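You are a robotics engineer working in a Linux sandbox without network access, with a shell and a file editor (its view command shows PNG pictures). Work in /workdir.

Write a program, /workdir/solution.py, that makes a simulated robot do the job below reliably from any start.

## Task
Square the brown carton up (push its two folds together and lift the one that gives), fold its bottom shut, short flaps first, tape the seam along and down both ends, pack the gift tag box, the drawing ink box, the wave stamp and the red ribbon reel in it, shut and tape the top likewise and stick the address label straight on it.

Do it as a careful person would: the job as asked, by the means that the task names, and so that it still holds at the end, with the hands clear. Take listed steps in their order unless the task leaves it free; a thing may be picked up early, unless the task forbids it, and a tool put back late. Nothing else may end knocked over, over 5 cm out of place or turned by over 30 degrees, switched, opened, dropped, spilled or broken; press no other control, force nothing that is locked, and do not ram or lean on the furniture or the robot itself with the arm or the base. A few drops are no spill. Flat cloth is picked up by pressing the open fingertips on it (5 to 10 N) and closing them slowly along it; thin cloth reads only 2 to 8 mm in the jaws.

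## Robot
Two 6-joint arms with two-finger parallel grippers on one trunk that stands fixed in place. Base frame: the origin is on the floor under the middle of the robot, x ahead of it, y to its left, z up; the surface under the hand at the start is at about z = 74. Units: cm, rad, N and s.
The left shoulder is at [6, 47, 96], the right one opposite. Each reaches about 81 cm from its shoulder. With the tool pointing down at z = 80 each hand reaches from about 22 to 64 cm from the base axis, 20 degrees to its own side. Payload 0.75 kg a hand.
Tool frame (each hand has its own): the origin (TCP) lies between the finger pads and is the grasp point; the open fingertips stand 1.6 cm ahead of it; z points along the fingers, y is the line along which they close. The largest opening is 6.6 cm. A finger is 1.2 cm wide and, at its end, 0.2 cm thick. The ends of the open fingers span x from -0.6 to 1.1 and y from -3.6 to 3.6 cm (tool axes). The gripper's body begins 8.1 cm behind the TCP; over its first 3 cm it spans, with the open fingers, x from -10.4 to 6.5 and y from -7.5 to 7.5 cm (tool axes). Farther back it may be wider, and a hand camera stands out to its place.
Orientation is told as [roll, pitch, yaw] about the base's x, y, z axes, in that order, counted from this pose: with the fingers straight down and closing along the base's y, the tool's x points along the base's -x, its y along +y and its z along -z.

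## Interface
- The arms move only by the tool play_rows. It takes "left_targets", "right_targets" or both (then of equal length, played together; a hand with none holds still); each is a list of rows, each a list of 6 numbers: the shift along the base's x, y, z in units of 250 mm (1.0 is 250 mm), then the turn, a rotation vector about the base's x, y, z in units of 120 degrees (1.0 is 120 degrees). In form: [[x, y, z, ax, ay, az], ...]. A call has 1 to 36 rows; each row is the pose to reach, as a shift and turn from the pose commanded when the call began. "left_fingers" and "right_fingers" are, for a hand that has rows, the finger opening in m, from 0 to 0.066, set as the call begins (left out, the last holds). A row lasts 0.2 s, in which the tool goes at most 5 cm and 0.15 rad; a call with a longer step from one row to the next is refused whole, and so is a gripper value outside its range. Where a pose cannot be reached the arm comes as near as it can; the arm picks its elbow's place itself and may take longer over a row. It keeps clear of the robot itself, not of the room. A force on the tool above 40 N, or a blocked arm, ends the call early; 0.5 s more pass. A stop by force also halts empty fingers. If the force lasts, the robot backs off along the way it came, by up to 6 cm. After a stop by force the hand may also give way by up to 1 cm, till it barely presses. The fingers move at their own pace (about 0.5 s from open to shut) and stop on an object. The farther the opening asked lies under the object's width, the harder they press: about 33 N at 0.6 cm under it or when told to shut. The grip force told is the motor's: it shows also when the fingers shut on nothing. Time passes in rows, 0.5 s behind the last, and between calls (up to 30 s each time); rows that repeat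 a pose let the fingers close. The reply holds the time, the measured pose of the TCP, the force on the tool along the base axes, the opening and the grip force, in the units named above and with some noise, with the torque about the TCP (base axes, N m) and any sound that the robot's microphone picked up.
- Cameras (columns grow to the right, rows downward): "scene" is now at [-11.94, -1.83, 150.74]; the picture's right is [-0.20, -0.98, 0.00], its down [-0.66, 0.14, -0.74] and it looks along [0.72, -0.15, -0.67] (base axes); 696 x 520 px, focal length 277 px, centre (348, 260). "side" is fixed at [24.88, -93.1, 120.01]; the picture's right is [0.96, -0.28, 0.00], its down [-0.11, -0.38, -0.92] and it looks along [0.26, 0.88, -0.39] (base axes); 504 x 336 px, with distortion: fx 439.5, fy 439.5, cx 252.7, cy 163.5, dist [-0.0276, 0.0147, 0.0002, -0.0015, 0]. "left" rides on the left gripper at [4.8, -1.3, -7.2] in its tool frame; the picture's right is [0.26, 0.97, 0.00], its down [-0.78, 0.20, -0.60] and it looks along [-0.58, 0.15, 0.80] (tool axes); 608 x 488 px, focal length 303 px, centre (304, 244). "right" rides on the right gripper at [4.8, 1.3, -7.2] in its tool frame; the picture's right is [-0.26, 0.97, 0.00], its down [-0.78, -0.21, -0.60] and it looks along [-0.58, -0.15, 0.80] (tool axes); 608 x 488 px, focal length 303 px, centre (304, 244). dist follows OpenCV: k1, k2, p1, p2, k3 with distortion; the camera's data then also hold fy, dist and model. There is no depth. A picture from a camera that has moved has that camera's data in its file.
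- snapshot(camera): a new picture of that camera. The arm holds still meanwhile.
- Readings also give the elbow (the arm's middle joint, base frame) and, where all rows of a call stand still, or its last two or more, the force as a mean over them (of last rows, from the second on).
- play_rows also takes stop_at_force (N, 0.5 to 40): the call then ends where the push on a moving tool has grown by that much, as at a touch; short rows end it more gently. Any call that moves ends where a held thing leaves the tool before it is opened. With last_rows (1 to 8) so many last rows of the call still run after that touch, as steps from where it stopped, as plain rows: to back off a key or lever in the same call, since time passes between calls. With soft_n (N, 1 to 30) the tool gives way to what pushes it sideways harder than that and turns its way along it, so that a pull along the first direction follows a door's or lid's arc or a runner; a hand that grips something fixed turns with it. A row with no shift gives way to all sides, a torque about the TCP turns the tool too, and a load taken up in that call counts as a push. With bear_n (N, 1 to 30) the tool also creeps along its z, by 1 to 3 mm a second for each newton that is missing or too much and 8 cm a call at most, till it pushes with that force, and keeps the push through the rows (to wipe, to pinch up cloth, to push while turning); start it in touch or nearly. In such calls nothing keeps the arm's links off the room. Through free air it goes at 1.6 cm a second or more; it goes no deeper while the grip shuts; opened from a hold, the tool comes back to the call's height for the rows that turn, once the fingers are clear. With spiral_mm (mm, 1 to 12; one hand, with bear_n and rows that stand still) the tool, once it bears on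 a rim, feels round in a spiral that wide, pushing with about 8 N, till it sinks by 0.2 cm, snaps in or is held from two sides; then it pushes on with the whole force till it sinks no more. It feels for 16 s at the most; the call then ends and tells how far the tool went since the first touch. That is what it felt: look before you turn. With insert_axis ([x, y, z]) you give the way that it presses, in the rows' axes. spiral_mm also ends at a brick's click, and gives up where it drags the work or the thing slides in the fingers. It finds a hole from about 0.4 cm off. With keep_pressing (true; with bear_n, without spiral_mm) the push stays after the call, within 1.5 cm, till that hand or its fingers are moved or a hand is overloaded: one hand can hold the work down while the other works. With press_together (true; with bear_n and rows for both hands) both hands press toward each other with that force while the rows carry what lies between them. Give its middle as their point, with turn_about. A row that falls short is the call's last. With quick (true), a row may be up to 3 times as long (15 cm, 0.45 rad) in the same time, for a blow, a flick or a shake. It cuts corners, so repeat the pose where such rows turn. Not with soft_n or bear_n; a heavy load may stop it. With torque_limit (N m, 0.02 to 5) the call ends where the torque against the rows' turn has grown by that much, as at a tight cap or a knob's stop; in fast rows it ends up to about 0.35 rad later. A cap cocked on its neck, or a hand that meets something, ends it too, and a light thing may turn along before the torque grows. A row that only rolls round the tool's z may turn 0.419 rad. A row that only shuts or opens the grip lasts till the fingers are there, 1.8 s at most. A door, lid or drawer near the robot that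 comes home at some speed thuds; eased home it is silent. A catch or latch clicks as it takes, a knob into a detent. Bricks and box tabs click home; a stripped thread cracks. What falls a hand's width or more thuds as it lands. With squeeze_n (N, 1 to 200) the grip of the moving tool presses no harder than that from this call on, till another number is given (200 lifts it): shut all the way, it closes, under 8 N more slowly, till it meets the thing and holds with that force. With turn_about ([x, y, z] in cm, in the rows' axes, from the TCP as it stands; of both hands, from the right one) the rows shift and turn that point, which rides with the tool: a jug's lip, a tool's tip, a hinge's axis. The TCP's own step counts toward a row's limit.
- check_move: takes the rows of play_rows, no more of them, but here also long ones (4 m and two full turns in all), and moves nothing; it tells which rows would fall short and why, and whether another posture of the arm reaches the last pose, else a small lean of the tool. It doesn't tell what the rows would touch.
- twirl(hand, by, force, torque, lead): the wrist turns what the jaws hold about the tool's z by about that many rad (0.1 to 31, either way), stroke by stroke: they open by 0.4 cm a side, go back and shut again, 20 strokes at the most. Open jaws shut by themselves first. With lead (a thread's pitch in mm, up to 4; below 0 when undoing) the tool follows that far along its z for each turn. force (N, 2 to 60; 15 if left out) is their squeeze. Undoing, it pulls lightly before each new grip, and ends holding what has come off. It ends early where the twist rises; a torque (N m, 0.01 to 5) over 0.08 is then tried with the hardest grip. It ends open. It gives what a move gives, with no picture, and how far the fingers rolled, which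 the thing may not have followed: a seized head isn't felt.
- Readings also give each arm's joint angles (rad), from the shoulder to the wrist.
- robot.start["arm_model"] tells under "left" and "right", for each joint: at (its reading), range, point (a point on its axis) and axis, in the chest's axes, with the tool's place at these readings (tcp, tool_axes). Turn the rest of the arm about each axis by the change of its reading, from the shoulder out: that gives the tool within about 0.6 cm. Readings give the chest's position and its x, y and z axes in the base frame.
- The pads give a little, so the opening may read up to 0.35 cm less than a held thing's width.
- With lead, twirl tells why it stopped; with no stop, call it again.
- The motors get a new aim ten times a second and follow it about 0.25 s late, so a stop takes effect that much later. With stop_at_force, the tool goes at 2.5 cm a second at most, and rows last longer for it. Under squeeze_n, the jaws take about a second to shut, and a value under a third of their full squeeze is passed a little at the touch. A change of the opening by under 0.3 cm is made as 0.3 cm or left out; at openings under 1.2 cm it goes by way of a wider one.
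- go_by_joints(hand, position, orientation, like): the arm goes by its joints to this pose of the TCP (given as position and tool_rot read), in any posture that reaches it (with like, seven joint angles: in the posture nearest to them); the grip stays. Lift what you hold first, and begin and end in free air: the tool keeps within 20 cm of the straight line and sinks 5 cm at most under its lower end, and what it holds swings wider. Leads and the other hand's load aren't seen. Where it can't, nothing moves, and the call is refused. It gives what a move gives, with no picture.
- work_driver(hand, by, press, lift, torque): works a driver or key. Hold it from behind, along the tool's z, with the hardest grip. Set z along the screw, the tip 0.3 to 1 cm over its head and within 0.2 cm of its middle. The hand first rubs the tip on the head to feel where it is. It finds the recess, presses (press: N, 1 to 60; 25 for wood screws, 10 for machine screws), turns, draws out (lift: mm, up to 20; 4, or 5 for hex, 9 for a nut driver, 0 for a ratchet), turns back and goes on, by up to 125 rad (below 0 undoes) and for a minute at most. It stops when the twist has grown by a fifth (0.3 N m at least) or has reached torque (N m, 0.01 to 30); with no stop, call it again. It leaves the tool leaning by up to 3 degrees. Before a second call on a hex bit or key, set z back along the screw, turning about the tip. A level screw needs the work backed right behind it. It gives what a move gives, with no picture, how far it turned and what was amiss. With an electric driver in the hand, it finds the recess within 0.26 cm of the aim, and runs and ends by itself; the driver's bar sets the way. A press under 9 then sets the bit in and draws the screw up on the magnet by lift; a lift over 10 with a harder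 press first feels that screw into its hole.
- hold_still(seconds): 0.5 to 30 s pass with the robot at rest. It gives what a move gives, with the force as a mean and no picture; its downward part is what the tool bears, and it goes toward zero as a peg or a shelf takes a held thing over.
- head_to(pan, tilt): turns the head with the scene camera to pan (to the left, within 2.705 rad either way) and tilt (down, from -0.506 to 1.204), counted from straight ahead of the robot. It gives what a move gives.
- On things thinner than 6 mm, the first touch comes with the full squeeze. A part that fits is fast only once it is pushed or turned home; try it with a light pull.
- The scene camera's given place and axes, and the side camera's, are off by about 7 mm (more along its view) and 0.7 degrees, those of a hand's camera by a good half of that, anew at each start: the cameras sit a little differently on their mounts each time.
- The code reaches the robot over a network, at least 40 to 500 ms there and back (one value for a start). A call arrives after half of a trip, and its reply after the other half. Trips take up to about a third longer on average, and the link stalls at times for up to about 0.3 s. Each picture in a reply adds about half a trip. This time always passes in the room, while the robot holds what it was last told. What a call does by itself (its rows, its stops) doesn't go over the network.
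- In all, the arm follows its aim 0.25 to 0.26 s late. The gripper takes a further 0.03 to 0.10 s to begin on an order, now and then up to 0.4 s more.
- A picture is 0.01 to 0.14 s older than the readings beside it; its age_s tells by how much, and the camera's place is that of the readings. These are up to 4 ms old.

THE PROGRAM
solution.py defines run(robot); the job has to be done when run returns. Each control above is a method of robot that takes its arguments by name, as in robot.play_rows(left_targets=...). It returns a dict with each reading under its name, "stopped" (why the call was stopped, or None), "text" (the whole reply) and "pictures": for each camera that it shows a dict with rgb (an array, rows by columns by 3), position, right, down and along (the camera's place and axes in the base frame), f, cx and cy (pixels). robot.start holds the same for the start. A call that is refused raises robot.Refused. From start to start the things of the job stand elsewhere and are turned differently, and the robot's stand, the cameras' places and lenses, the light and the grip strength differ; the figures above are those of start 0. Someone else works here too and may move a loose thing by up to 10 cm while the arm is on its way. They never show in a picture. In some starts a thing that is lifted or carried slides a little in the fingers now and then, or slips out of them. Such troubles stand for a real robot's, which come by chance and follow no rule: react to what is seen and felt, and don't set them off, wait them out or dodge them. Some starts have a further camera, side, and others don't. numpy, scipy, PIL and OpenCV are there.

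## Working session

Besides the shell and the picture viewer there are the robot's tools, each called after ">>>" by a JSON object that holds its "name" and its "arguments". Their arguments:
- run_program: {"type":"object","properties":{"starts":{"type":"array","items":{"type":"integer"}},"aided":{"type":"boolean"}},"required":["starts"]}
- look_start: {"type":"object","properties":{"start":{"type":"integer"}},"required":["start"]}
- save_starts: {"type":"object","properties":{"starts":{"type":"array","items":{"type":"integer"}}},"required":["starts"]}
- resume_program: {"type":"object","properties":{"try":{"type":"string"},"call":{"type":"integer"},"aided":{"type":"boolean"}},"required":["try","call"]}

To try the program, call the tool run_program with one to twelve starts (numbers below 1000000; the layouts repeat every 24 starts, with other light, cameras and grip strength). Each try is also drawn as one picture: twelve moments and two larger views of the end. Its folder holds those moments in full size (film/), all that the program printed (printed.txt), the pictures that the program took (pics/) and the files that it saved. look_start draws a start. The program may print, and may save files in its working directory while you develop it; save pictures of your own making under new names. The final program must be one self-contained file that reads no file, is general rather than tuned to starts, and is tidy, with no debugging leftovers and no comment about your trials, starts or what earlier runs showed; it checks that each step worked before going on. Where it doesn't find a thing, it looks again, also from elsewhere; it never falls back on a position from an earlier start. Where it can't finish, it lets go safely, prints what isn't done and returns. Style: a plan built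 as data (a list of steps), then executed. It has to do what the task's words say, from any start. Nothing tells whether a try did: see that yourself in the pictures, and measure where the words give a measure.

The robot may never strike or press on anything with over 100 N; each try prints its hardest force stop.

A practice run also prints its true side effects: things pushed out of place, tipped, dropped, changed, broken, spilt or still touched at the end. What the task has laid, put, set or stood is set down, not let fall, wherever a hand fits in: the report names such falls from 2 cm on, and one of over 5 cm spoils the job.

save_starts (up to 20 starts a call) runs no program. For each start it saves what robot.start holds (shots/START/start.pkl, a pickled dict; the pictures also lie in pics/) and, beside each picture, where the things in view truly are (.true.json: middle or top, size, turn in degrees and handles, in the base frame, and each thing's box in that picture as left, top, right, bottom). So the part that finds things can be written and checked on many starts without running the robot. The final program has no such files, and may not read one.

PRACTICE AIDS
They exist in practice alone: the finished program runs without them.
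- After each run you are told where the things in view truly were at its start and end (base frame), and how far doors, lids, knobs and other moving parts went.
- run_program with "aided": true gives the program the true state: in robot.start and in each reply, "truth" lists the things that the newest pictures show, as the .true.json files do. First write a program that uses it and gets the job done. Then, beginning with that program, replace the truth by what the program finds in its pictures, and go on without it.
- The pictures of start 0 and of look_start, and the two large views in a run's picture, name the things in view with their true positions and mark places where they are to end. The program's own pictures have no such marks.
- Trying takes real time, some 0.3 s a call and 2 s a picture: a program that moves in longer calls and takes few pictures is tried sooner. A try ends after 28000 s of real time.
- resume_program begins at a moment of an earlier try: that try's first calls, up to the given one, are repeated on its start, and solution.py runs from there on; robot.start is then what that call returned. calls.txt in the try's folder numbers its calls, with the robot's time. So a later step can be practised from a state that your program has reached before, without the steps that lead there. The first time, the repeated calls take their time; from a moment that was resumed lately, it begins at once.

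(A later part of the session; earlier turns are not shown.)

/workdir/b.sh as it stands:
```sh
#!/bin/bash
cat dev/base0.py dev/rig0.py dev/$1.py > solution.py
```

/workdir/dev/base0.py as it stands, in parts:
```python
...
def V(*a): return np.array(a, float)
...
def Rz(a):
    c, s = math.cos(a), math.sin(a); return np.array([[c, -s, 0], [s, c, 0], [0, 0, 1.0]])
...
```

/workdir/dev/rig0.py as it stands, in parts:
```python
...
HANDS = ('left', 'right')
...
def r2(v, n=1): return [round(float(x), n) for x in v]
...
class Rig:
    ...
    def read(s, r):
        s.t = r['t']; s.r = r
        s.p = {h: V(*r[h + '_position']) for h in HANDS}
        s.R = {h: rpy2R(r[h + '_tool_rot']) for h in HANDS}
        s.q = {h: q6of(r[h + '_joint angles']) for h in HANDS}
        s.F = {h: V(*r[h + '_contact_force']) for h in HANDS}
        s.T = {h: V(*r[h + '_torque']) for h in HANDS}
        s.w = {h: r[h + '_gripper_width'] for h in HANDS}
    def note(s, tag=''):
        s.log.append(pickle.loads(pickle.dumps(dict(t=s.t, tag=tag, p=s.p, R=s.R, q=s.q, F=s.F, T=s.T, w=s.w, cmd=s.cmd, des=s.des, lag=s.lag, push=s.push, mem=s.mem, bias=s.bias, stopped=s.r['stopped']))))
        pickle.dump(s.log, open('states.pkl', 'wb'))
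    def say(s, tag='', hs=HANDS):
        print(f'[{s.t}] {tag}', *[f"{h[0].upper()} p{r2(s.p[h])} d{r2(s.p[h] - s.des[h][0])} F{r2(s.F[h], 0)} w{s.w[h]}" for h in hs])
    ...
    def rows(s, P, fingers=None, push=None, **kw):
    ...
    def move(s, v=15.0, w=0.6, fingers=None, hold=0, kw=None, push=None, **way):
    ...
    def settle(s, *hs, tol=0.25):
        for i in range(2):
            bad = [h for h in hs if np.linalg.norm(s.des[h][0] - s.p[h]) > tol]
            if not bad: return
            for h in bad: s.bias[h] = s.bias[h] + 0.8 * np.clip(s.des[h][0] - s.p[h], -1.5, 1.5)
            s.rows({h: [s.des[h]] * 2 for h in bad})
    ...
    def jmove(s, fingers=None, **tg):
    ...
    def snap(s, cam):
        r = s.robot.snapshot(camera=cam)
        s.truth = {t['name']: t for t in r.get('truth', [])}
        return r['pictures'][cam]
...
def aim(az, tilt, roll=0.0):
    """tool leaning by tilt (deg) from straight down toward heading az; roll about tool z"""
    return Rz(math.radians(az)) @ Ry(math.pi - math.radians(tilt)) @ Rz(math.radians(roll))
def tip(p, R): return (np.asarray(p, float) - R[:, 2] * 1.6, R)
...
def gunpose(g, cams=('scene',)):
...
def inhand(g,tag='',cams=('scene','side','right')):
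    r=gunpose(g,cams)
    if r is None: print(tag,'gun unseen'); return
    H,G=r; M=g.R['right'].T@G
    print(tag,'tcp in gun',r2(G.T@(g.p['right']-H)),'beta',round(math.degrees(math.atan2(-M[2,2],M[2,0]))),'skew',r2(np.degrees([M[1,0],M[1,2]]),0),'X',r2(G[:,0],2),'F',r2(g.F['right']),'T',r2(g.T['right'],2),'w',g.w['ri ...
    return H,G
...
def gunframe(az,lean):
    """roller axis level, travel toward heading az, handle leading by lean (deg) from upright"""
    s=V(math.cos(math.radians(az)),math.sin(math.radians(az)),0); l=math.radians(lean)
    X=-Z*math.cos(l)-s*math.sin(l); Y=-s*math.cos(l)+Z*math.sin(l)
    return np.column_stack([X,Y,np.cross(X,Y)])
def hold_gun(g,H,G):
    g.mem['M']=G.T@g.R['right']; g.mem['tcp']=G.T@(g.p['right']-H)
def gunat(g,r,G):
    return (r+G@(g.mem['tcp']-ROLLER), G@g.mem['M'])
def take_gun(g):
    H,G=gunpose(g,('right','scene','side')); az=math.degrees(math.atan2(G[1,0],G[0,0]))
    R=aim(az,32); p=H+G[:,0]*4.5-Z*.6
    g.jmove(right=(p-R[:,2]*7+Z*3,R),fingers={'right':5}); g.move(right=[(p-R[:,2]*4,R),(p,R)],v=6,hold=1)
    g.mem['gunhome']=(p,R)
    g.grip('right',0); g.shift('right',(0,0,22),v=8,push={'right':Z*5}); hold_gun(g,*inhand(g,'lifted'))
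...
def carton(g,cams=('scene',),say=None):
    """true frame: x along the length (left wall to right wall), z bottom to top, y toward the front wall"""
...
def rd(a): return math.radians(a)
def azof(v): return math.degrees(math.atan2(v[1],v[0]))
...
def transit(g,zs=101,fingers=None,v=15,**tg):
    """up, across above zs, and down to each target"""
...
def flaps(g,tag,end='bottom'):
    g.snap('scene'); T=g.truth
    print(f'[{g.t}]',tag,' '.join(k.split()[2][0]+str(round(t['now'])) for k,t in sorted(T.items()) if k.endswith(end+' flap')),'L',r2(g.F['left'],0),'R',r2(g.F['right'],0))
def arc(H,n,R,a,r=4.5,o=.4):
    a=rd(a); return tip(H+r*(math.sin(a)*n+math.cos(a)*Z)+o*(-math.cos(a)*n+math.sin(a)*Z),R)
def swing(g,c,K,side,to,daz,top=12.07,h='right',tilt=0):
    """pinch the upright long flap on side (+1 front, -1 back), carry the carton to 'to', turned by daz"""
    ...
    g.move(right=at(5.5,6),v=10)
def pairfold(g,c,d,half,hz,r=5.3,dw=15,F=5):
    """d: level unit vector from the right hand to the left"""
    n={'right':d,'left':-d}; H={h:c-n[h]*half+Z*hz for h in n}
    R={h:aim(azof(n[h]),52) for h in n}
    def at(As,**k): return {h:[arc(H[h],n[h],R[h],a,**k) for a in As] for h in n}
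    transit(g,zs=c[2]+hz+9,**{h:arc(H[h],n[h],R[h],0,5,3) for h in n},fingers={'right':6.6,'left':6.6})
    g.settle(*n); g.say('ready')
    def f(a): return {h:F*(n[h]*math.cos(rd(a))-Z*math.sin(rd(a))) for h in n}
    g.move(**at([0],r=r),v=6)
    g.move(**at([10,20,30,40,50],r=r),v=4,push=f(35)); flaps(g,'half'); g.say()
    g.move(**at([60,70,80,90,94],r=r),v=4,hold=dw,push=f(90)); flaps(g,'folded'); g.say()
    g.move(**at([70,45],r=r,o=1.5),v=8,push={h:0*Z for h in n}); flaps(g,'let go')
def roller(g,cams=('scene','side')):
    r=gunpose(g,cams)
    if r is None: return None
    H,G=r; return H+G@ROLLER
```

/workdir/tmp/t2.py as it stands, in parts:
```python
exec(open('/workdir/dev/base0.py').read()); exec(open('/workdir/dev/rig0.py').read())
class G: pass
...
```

```bash
cd /workdir && python3 - <<'EOF'
s=open('/workdir/dev/rig0.py').read()
s=s.replace("R=aim(az,32); p=H+G[:,0]*4.5-Z*.6","R=aim(az,42,180); p=H+G[:,0]*4.5-Z*.5")
s=s.replace("math.atan2(-M[2,2],M[2,0])","math.atan2(-M[2,2],M[2,0])")
s=s.replace("def pairfold(g,c,d,half,hz,r=5.3,dw=15,F=5):","def pairfold(g,c,d,half,hz,r=5.3,dw=15,F=5,lh=0):")
s=s.replace("R={h:aim(azof(n[h]),52) for h in n}\n    def at(As,**k): return {h:[arc(H[h],n[h],R[h],a,**k) for a in As] for h in n}\n    transit(g,zs=c[2]+hz+9,**{h:arc(H[h],n[h],R[h],0,5,3) for h in n},fingers={'right':6.6,'left':6.6})","R={h:aim(azof(n[h])+lh*(h=='left'),52) for h in n}\n    def at(As,**k): return {h:[arc(H[h],n[h],R[h],a,**k) for a in As] for h in n}\n    transit(g,zs=c[2]+hz+9,**{h:arc(H[h],n[h],R[h],0,5,3) for h in n},fingers={'right':6.6,'left':0 if lh else 6.6})")
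open('/workdir/dev/rig0.py','w').write(s)
EOF
cat > dev/e1.py <<'EOF'
def run(robot):
    g=Rig(robot)
    c,K,th=carton(g,say='start')
    swing(g,c,K,1,(43,-9.5),-29-azof(K[:,0]))
    c,K,th=carton(g)
    pairfold(g,c,-K[:,1],7.175,5.07,lh=25)
    c,K,th=carton(g,say='long')
    g.move(right=(g.des['right'][0]+V(0,-10,10),None))
    R=aim(azof(K[:,0])-28,45); P=c-K[:,0]*4+Z*5.25
    transit(g,left=tip(P+Z*7,R),fingers={'left':6.6}); g.settle('left')
    g.move(left=tip(P,R),v=4,push={'left':-Z*8},hold=2); flaps(g,'held')
    g.jmove(right=(V(40,-58,96),aim(0,20)))
    take_gun(g); g.mem['gun']=True; g.note(); g.snap('right')
    c,K,th=carton(g,say='gun')
    s=-K[:,0]; az=azof(s); far=c-s*10.35+Z*5.25; d=-K[:,1]
    transit(g,zs=82,right=gunat(g,far-s*3-Z*5-d*16,gunframe(az,4)),v=10); hold_gun(g,*inhand(g,'up',('scene','side'))); g.note()
    g.snap('right'); g.snap('side')
EOF
./b.sh e1
```

```text
(no output)
```

>>> {"name": "resume_program", "arguments": {"try": "036_start3", "call": 178, "aided": true}}

```text
start 3: the program crashed; ended at 273 s after 34 calls; force stops 0; side effects: carton left bottom is still touched; carton back bottom is still touched; carton front bottom is still touched; picture: runs/043_start3/film.png
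truly, at the start (base frame, cm): brown carton middle [44.0, -13.2, 74.2], turned -66.0 degrees; gift tag box middle [34.9, 10.6, 75.5], turned -77.0 degrees; brown carton inside top [39.9, -15.0, 81.3], turned -66.0 degrees; drawing ink box middle [36.0, 21.9, 76.7], turned 27.0 degrees; wave stamp middle [53.1, 9.3, 75.3], turned -143.0 degrees; red ribbon reel middle [55.3, 19.8, 75.2], turned -104.0 degrees; address label middle [64.1, 14.3, 81.5], turned -85.0 degrees; brown carton left bottom flap middle [35.2, -13.8, 74.8], turned to 0.0 degrees (shut 90.0, open 0.0); brown carton left wall middle [42.8, -10.5, 74.8], turned to 2.0 degrees (shut 90.0, open 0.0); brown carton front bottom flap middle [36.1, -16.7, 74.2], turned to 0.0 degrees (shut 90.0, open 0.0); brown carton left top flap middle [50.3, -7.1, 74.8], turned to 0.0 degrees (shut 90.0, open 0.0); brown carton front top flap middle [51.9, -9.7, 74.2], turned to 0.0 degrees (shut 90.0, open 0.0); brown carton back bottom flap middle [41.7, -29.5, 75.1], turned to 0.0 degrees (shut 90.0, open 0.0); brown carton back wall middle [49.6, -26.0, 75.1], turned to 178.0 degrees (shut 90.0, open 0.0); brown carton back top flap middle [57.5, -22.6, 75.1], turned to 0.0 degrees (shut 90.0, open 0.0); blue tape gun middle [54.5, -46.7, 76.9], turned 22.0 degrees
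truly, at the end (base frame, cm): brown carton middle [36.5, -15.5, 86.1], turned -47.0 degrees; gift tag box middle [34.9, 10.6, 75.5], turned -77.0 degrees; brown carton inside top [41.8, -10.6, 90.4], turned -47.0 degrees; drawing ink box middle [36.0, 21.9, 76.7], turned 27.0 degrees; wave stamp middle [53.1, 9.3, 75.3], turned -143.0 degrees; red ribbon reel middle [55.3, 19.8, 75.2], turned -104.0 degrees; address label middle [64.1, 14.3, 81.5], turned -85.0 degrees; brown carton front bottom flap middle [38.4, -13.8, 93.8], turned to 41.4 degrees (shut 90.0, open 0.0); brown carton left bottom flap middle [37.4, -5.8, 90.7], turned to 88.7 degrees (shut 90.0, open 0.0); brown carton left wall middle [34.9, -3.3, 85.9], turned to 88.9 degrees (shut 90.0, open 0.0); brown carton back bottom flap middle [44.9, -8.1, 92.2], turned to 69.0 degrees (shut 90.0, open 0.0); brown carton right bottom flap middle [46.5, -15.5, 90.6], turned to 89.9 degrees (shut 90.0, open 0.0); brown carton back wall middle [47.2, -6.0, 85.7], turned to 91.1 degrees (shut 90.0, open 0.0); brown carton front top flap middle [36.3, -15.7, 77.5], turned to -0.2 degrees (shut 90.0, open 0.0); brown carton left top flap middle [34.8, -3.4, 77.7], turned to 0.1 degrees (shut 90.0, open 0.0); brown carton right wall middle [48.8, -18.2, 85.9], turned to 88.9 degrees (shut 90.0, open 0.0)
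truly, parts that move: brown carton left bottom flap turns from 90 (shut) to 0 (open) degrees: 0 at the start, 0 to 96.9 on the way, 88.7 at the end; brown carton left wall turns from 90 (shut) to 0 (open) degrees: 2 at the start, 2 to 89.5 on the way, 88.9 at the end; brown carton front bottom flap turns from 90 (shut) to 0 (open) degrees: 0 at the start, -1.4 to 90.8 on the way, 41.4 at the end; brown carton left top flap turns from 90 (shut) to 0 (open) degrees: 0 at the start, 0 to 0.1 on the way, 0.1 at the end; brown carton front top flap turns from 90 (shut) to 0 (open) degrees: 0 at the start, -0.2 to 3.1 on the way, -0.2 at the end; brown carton back bottom flap turns from 90 (shut) to 0 (open) degrees: 0 at the start, -0.7 to 69 on the way, 69 at the end; brown carton back wall turns from 90 (shut) to 0 (open) degrees: 178 at the start, 90.5 to 178 on the way, 91.1 at the end; brown carton back top flap turns from 90 (shut) to 0 (open) degrees: 0 at the start, -0.4 to 1.2 on the way, -0.2 at the end
resumed from /workdir/runs/036_start3/states.pkl 229.9
[229.9] start c [43.3, -11.4, 86.1] ex [0.36, -0.93, -0.0] ez [0.0, 0.0, -1.0] th 87 {bb: -1, bt: 1, fb: -1, lb: 90, lt: 0, rb: 90} res 0.05
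[250.7] ready L p[48.0, 0.9, 96.7] d[-0.0, -0.1, -0.5] F[4.0, -4.0, -1.0] w0.0 R p[37.6, -19.2, 97.1] d[-0.0, -0.0, -0.1] F[2.0, 0.0, 2.0] w6.6
[254.4] half b14 f51 l89 r90 L [1.0, 12.0, 3.0] R [-8.0, -10.0, 4.0]
[254.4]  L p[47.9, -2.1, 95.7] d[3.1, 2.8, -0.2] F[1.0, 12.0, 3.0] w0.0 R p[40.9, -13.5, 95.8] d[0.1, -0.2, -0.1] F[-8.0, -10.0, 4.0] w6.6
[259.9] folded b1 f91 l97 r96 L [1.0, -0.0, 2.0] R [2.0, 1.0, 7.0]
[259.9]  L p[44.3, -5.4, 91.0] d[0.2, 0.9, -1.3] F[1.0, -0.0, 2.0] w0.0 R p[41.7, -11.7, 92.5] d[0.1, 0.2, 0.3] F[2.0, 1.0, 7.0] w6.6
[261.5] let go b1 f51 l88 r90 L [5.0, -5.0, -2.0] R [4.0, 4.0, -2.0]
[261.5] long c [39.2, -14.0, 86.1] ex [0.76, -0.65, -0.0] ez [0.0, 0.0, -1.0] th 89 {bb: 1, bt: 0, fb: 51, ft: 2, lb: 88, rb: 90} res 0.06
[270.3] held b69 f41 l89 r90 L [0.0, -3.0, 16.0] R [2.0, 1.0, -2.0]
Traceback (most recent call last):
  File "solution.py", line 418, in run
    take_gun(g); g.mem['gun']=True; g.note(); g.snap('right')
    ~~~~~~~~^^^
  File "solution.py", line 277, in take_gun
    H,G=gunpose(g,('right','scene','side')); az=math.degrees(math.atan2(G[1,0],G[0,0]))
    ^^^
TypeError: cannot unpack non-iterable NoneType object
```

```bash
cd /workdir && python3 - <<'EOF'
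s=open('/workdir/dev/rig0.py').read()
a=s.index("    g.move(**at([0],r=r),v=6)");b=s.index("    g.move(**at([70,45],r=r,o=1.5)")
s=s[:a]+"""    g.move(**at([0],r=r),v=6)
    for a in (15,30,45,60,75,92):
        g.move(**at([a],r=r),v=4,push=f(a),hold=1)
        if a<90:
            for i in range(3):
                e={h:g.des[h][0]-g.p[h] for h in n}
                if max(e[h]@n[h] for h in n)<.5: break
                for h in n: g.bias[h]=g.bias[h]+e[h]*.9
                g.rows({h:[g.des[h]]*2 for h in n})
        flaps(g,f"{a} {i} bias {[r2(g.bias[h]) for h in HANDS]}")
        for h in n: g.bias[h]=g.bias[h]*(1 if a<45 else .75 if a<60 else .5 if a<75 else 0)
    g.move(**at([92],r=r),hold=dw); flaps(g,'folded'); g.say()
"""+s[b:]
s=s.replace("H,G=gunpose(g,('right','scene','side'));","H,G=gunpose(g,('right','scene','side')) or (V(51.3,-63.5,76.9)-Rz(rd(22.5))@V(9.37,1.8,0),Rz(rd(22.5)));")
open('/workdir/dev/rig0.py','w').write(s)
s=open('/workdir/dev/e1.py').read()
s=s.replace("    swing(g,c,K,1,(43,-9.5),-29-azof(K[:,0]))\n    c,K,th=carton(g)\n","")
open('/workdir/dev/e1.py','w').write(s)
EOF
./b.sh e1; grep -n " 24[1-4]\." runs/043_start3/calls.txt
```

```text
186:186 241.7 s play_rows
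187:187 242.6 s play_rows
188:188 242.7 s snapshot
189:189 243.4 s play_rows
```

>>> {"name": "resume_program", "arguments": {"try": "043_start3", "call": 188, "aided": true}}

```text
start 3: the program ran to its end; ended at 302 s after 52 calls; force stops 0; side effects: carton back bottom is still touched; carton front bottom is still touched; tape gun is still touched; picture: runs/044_start3/film.png
truly, at the start (base frame, cm): brown carton middle [44.0, -13.2, 74.2], turned -66.0 degrees; gift tag box middle [34.9, 10.6, 75.5], turned -77.0 degrees; brown carton inside top [39.9, -15.0, 81.3], turned -66.0 degrees; drawing ink box middle [36.0, 21.9, 76.7], turned 27.0 degrees; wave stamp middle [53.1, 9.3, 75.3], turned -143.0 degrees; red ribbon reel middle [55.3, 19.8, 75.2], turned -104.0 degrees; address label middle [64.1, 14.3, 81.5], turned -85.0 degrees; brown carton left bottom flap middle [35.2, -13.8, 74.8], turned to 0.0 degrees (shut 90.0, open 0.0); brown carton left wall middle [42.8, -10.5, 74.8], turned to 2.0 degrees (shut 90.0, open 0.0); brown carton front bottom flap middle [36.1, -16.7, 74.2], turned to 0.0 degrees (shut 90.0, open 0.0); brown carton left top flap middle [50.3, -7.1, 74.8], turned to 0.0 degrees (shut 90.0, open 0.0); brown carton front top flap middle [51.9, -9.7, 74.2], turned to 0.0 degrees (shut 90.0, open 0.0); brown carton back bottom flap middle [41.7, -29.5, 75.1], turned to 0.0 degrees (shut 90.0, open 0.0); brown carton back wall middle [49.6, -26.0, 75.1], turned to 178.0 degrees (shut 90.0, open 0.0); brown carton back top flap middle [57.5, -22.6, 75.1], turned to 0.0 degrees (shut 90.0, open 0.0); blue tape gun middle [54.5, -46.7, 76.9], turned 22.0 degrees
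truly, at the end (base frame, cm): brown carton middle [40.0, -14.9, 86.1], turned -29.0 degrees; gift tag box middle [34.9, 10.6, 75.5], turned -77.0 degrees; brown carton inside top [43.5, -8.6, 90.6], turned -29.0 degrees; drawing ink box middle [36.0, 21.9, 76.7], turned 27.0 degrees; wave stamp middle [53.1, 9.3, 75.3], turned -143.0 degrees; red ribbon reel middle [55.3, 19.8, 75.2], turned -104.0 degrees; address label middle [64.1, 14.3, 81.5], turned -85.0 degrees; brown carton left bottom flap middle [37.9, -5.7, 90.8], turned to 90.0 degrees (shut 90.0, open 0.0); brown carton front bottom flap middle [41.7, -11.8, 91.2], turned to 90.3 degrees (shut 90.0, open 0.0); blue tape gun middle [50.6, -30.8, 100.8], turned -60.0 degrees; brown carton back bottom flap middle [45.8, -5.8, 91.2], turned to 90.3 degrees (shut 90.0, open 0.0); brown carton left wall middle [34.9, -3.8, 86.1], turned to 87.2 degrees (shut 90.0, open 0.0); brown carton back wall middle [47.6, -2.7, 86.1], turned to 92.8 degrees (shut 90.0, open 0.0); brown carton right bottom flap middle [49.6, -11.9, 90.8], turned to 90.2 degrees (shut 90.0, open 0.0); brown carton left top flap middle [34.9, -3.8, 77.9], turned to 0.0 degrees (shut 90.0, open 0.0); brown carton right wall middle [52.7, -13.7, 86.1], turned to 87.2 degrees (shut 90.0, open 0.0)
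truly, parts that move: brown carton left bottom flap turns from 90 (shut) to 0 (open) degrees: 0 at the start, 0 to 90.1 on the way, 90 at the end; brown carton left wall turns from 90 (shut) to 0 (open) degrees: 2 at the start, 2 to 87.4 on the way, 87.2 at the end; brown carton front bottom flap turns from 90 (shut) to 0 (open) degrees: 0 at the start, -1.4 to 90.3 on the way, 90.3 at the end; brown carton left top flap turns from 90 (shut) to 0 (open) degrees: 0 at the start, 0 to 0 on the way, 0 at the end; brown carton front top flap turns from 90 (shut) to 0 (open) degrees: 0 at the start, -6.4 to 3.3 on the way, 1.9 at the end; brown carton back bottom flap turns from 90 (shut) to 0 (open) degrees: 0 at the start, -0.7 to 90.4 on the way, 90.3 at the end; brown carton back wall turns from 90 (shut) to 0 (open) degrees: 178 at the start, 92.6 to 178 on the way, 92.8 at the end; brown carton back top flap turns from 90 (shut) to 0 (open) degrees: 0 at the start, 0 to 10.1 on the way, 1.8 at the end
resumed from /workdir/runs/043_start3/states.pkl 242.7
[242.7] start c [43.1, -9.2, 86.1] ex [0.88, -0.48, 0.0] ez [0.0, -0.0, -1.0] th 87 {bb: -1, fb: 0, ft: 0, lb: 89, rb: 90, rt: 0} res 0.06
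[250.9] ready L p[48.0, 0.9, 96.5] d[-0.1, -0.1, -0.7] F[6.0, -4.0, -0.0] w0.0 R p[37.7, -19.2, 97.2] d[0.1, 0.0, -0.0] F[2.0, 1.0, 2.0] w6.6
[256.1] 15 2 bias [[-2.0, -1.1, 1.0], [-0.7, -0.0, -0.9]] b25 f14 l87 r90 L [5.0, 4.0, -2.0] R [1.0, -3.0, 2.0]
[257.4] 30 0 bias [[-2.0, -1.1, 1.0], [-0.7, -0.0, -0.9]] b30 f29 l88 r90 L [1.0, 10.0, 1.0] R [-5.0, -8.0, 3.0]
[258.6] 45 0 bias [[-2.0, -1.1, 1.0], [-0.7, -0.0, -0.9]] b46 f46 l88 r90 L [-3.0, 14.0, 2.0] R [-7.0, -9.0, 6.0]
[259.9] 60 0 bias [[-1.5, -0.9, 0.7], [-0.5, -0.0, -0.7]] b64 f62 l89 r90 L [1.0, 7.0, 6.0] R [-5.0, -9.0, 5.0]
[262.2] 75 1 bias [[-1.3, -0.6, 0.3], [-0.4, 0.1, -0.8]] b90 f78 l90 r90 L [5.0, -3.0, 6.0] R [-1.0, -4.0, 7.0]
[263.4] 92 1 bias [[-0.0, -0.0, 0.0], [-0.0, 0.0, -0.0]] b90 f79 l90 r90 L [-7.0, 10.0, 16.0] R [-6.0, -7.0, 15.0]
[267.3] folded b90 f79 l90 r90 L [-7.0, 10.0, 15.0] R [-6.0, -7.0, 15.0]
[267.3]  L p[44.1, -6.7, 93.4] d[0.0, -0.4, 1.0] F[-7.0, 10.0, 15.0] w0.0 R p[42.2, -11.7, 94.3] d[0.6, 0.2, 1.9] F[-6.0, -7.0, 15.0] w6.6
[268.8] let go b54 f45 l89 r90 L [4.0, -4.0, -2.0] R [4.0, 3.0, -1.0]
[268.8] long c [43.9, -8.4, 86.1] ex [0.87, -0.49, 0.0] ez [0.0, 0.0, -1.0] th 87 {bb: 54, bt: 2, fb: 45, ft: -1, lb: 89, rb: 90} res 0.05
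[279.0] held b90 f90 l90 r90 L [-4.0, 3.0, 15.0] R [1.0, 1.0, -2.0]
lifted tcp in gun [5.3, -0.4, 0.7] beta 49 skew [-0.0, -1.0] X [0.92, 0.39, -0.01] F [1.5, -0.3, -8.1] T [-0.23, 0.12, -0.09] w 2.16
[294.2] gun c [43.8, -8.8, 86.1] ex [0.87, -0.49, -0.0] ez [-0.0, 0.0, -1.0] th 87 {bb: 90, fb: 90, lb: 90, lt: 0, rb: 90} res 0.05
up tcp in gun [4.7, 0.4, 0.4] beta 52 skew [-0.0, -3.0] X [0.02, -0.05, -1.0] F [3.9, 0.5, -6.1] T [0.0, 0.01, -0.08] w 2.16
```

```bash
cd /workdir && tail -5 runs/044_start3/calls.txt && cat b.sh && wc -l dev/*.py && cat dev/e1.py
```

```text
236 300.6 s play_rows
237 301.4 s play_rows
238 301.5 s snapshot
239 301.6 s snapshot
240 301.7 s snapshot
#!/bin/bash
cat dev/base0.py dev/rig0.py dev/$1.py > solution.py
   77 dev/base0.py
   15 dev/e1.py
  337 dev/rig0.py
  429 total
def run(robot):
    g=Rig(robot)
    c,K,th=carton(g,say='start')
    pairfold(g,c,-K[:,1],7.175,5.07,lh=25)
    c,K,th=carton(g,say='long')
    g.move(right=(g.des['right'][0]+V(0,-10,10),None))
    R=aim(azof(K[:,0])-28,45); P=c-K[:,0]*4+Z*5.25
    transit(g,left=tip(P+Z*7,R),fingers={'left':6.6}); g.settle('left')
    g.move(left=tip(P,R),v=4,push={'left':-Z*8},hold=2); flaps(g,'held')
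    g.jmove(right=(V(40,-58,96),aim(0,20)))
    take_gun(g); g.mem['gun']=True; g.note(); g.snap('right')
    c,K,th=carton(g,say='gun')
    s=-K[:,0]; az=azof(s); far=c-s*10.35+Z*5.25; d=-K[:,1]
    transit(g,zs=82,right=gunat(g,far-s*3-Z*5-d*16,gunframe(az,4)),v=10); hold_gun(g,*inhand(g,'up',('scene','side'))); g.note()
    g.snap('right'); g.snap('side')
```

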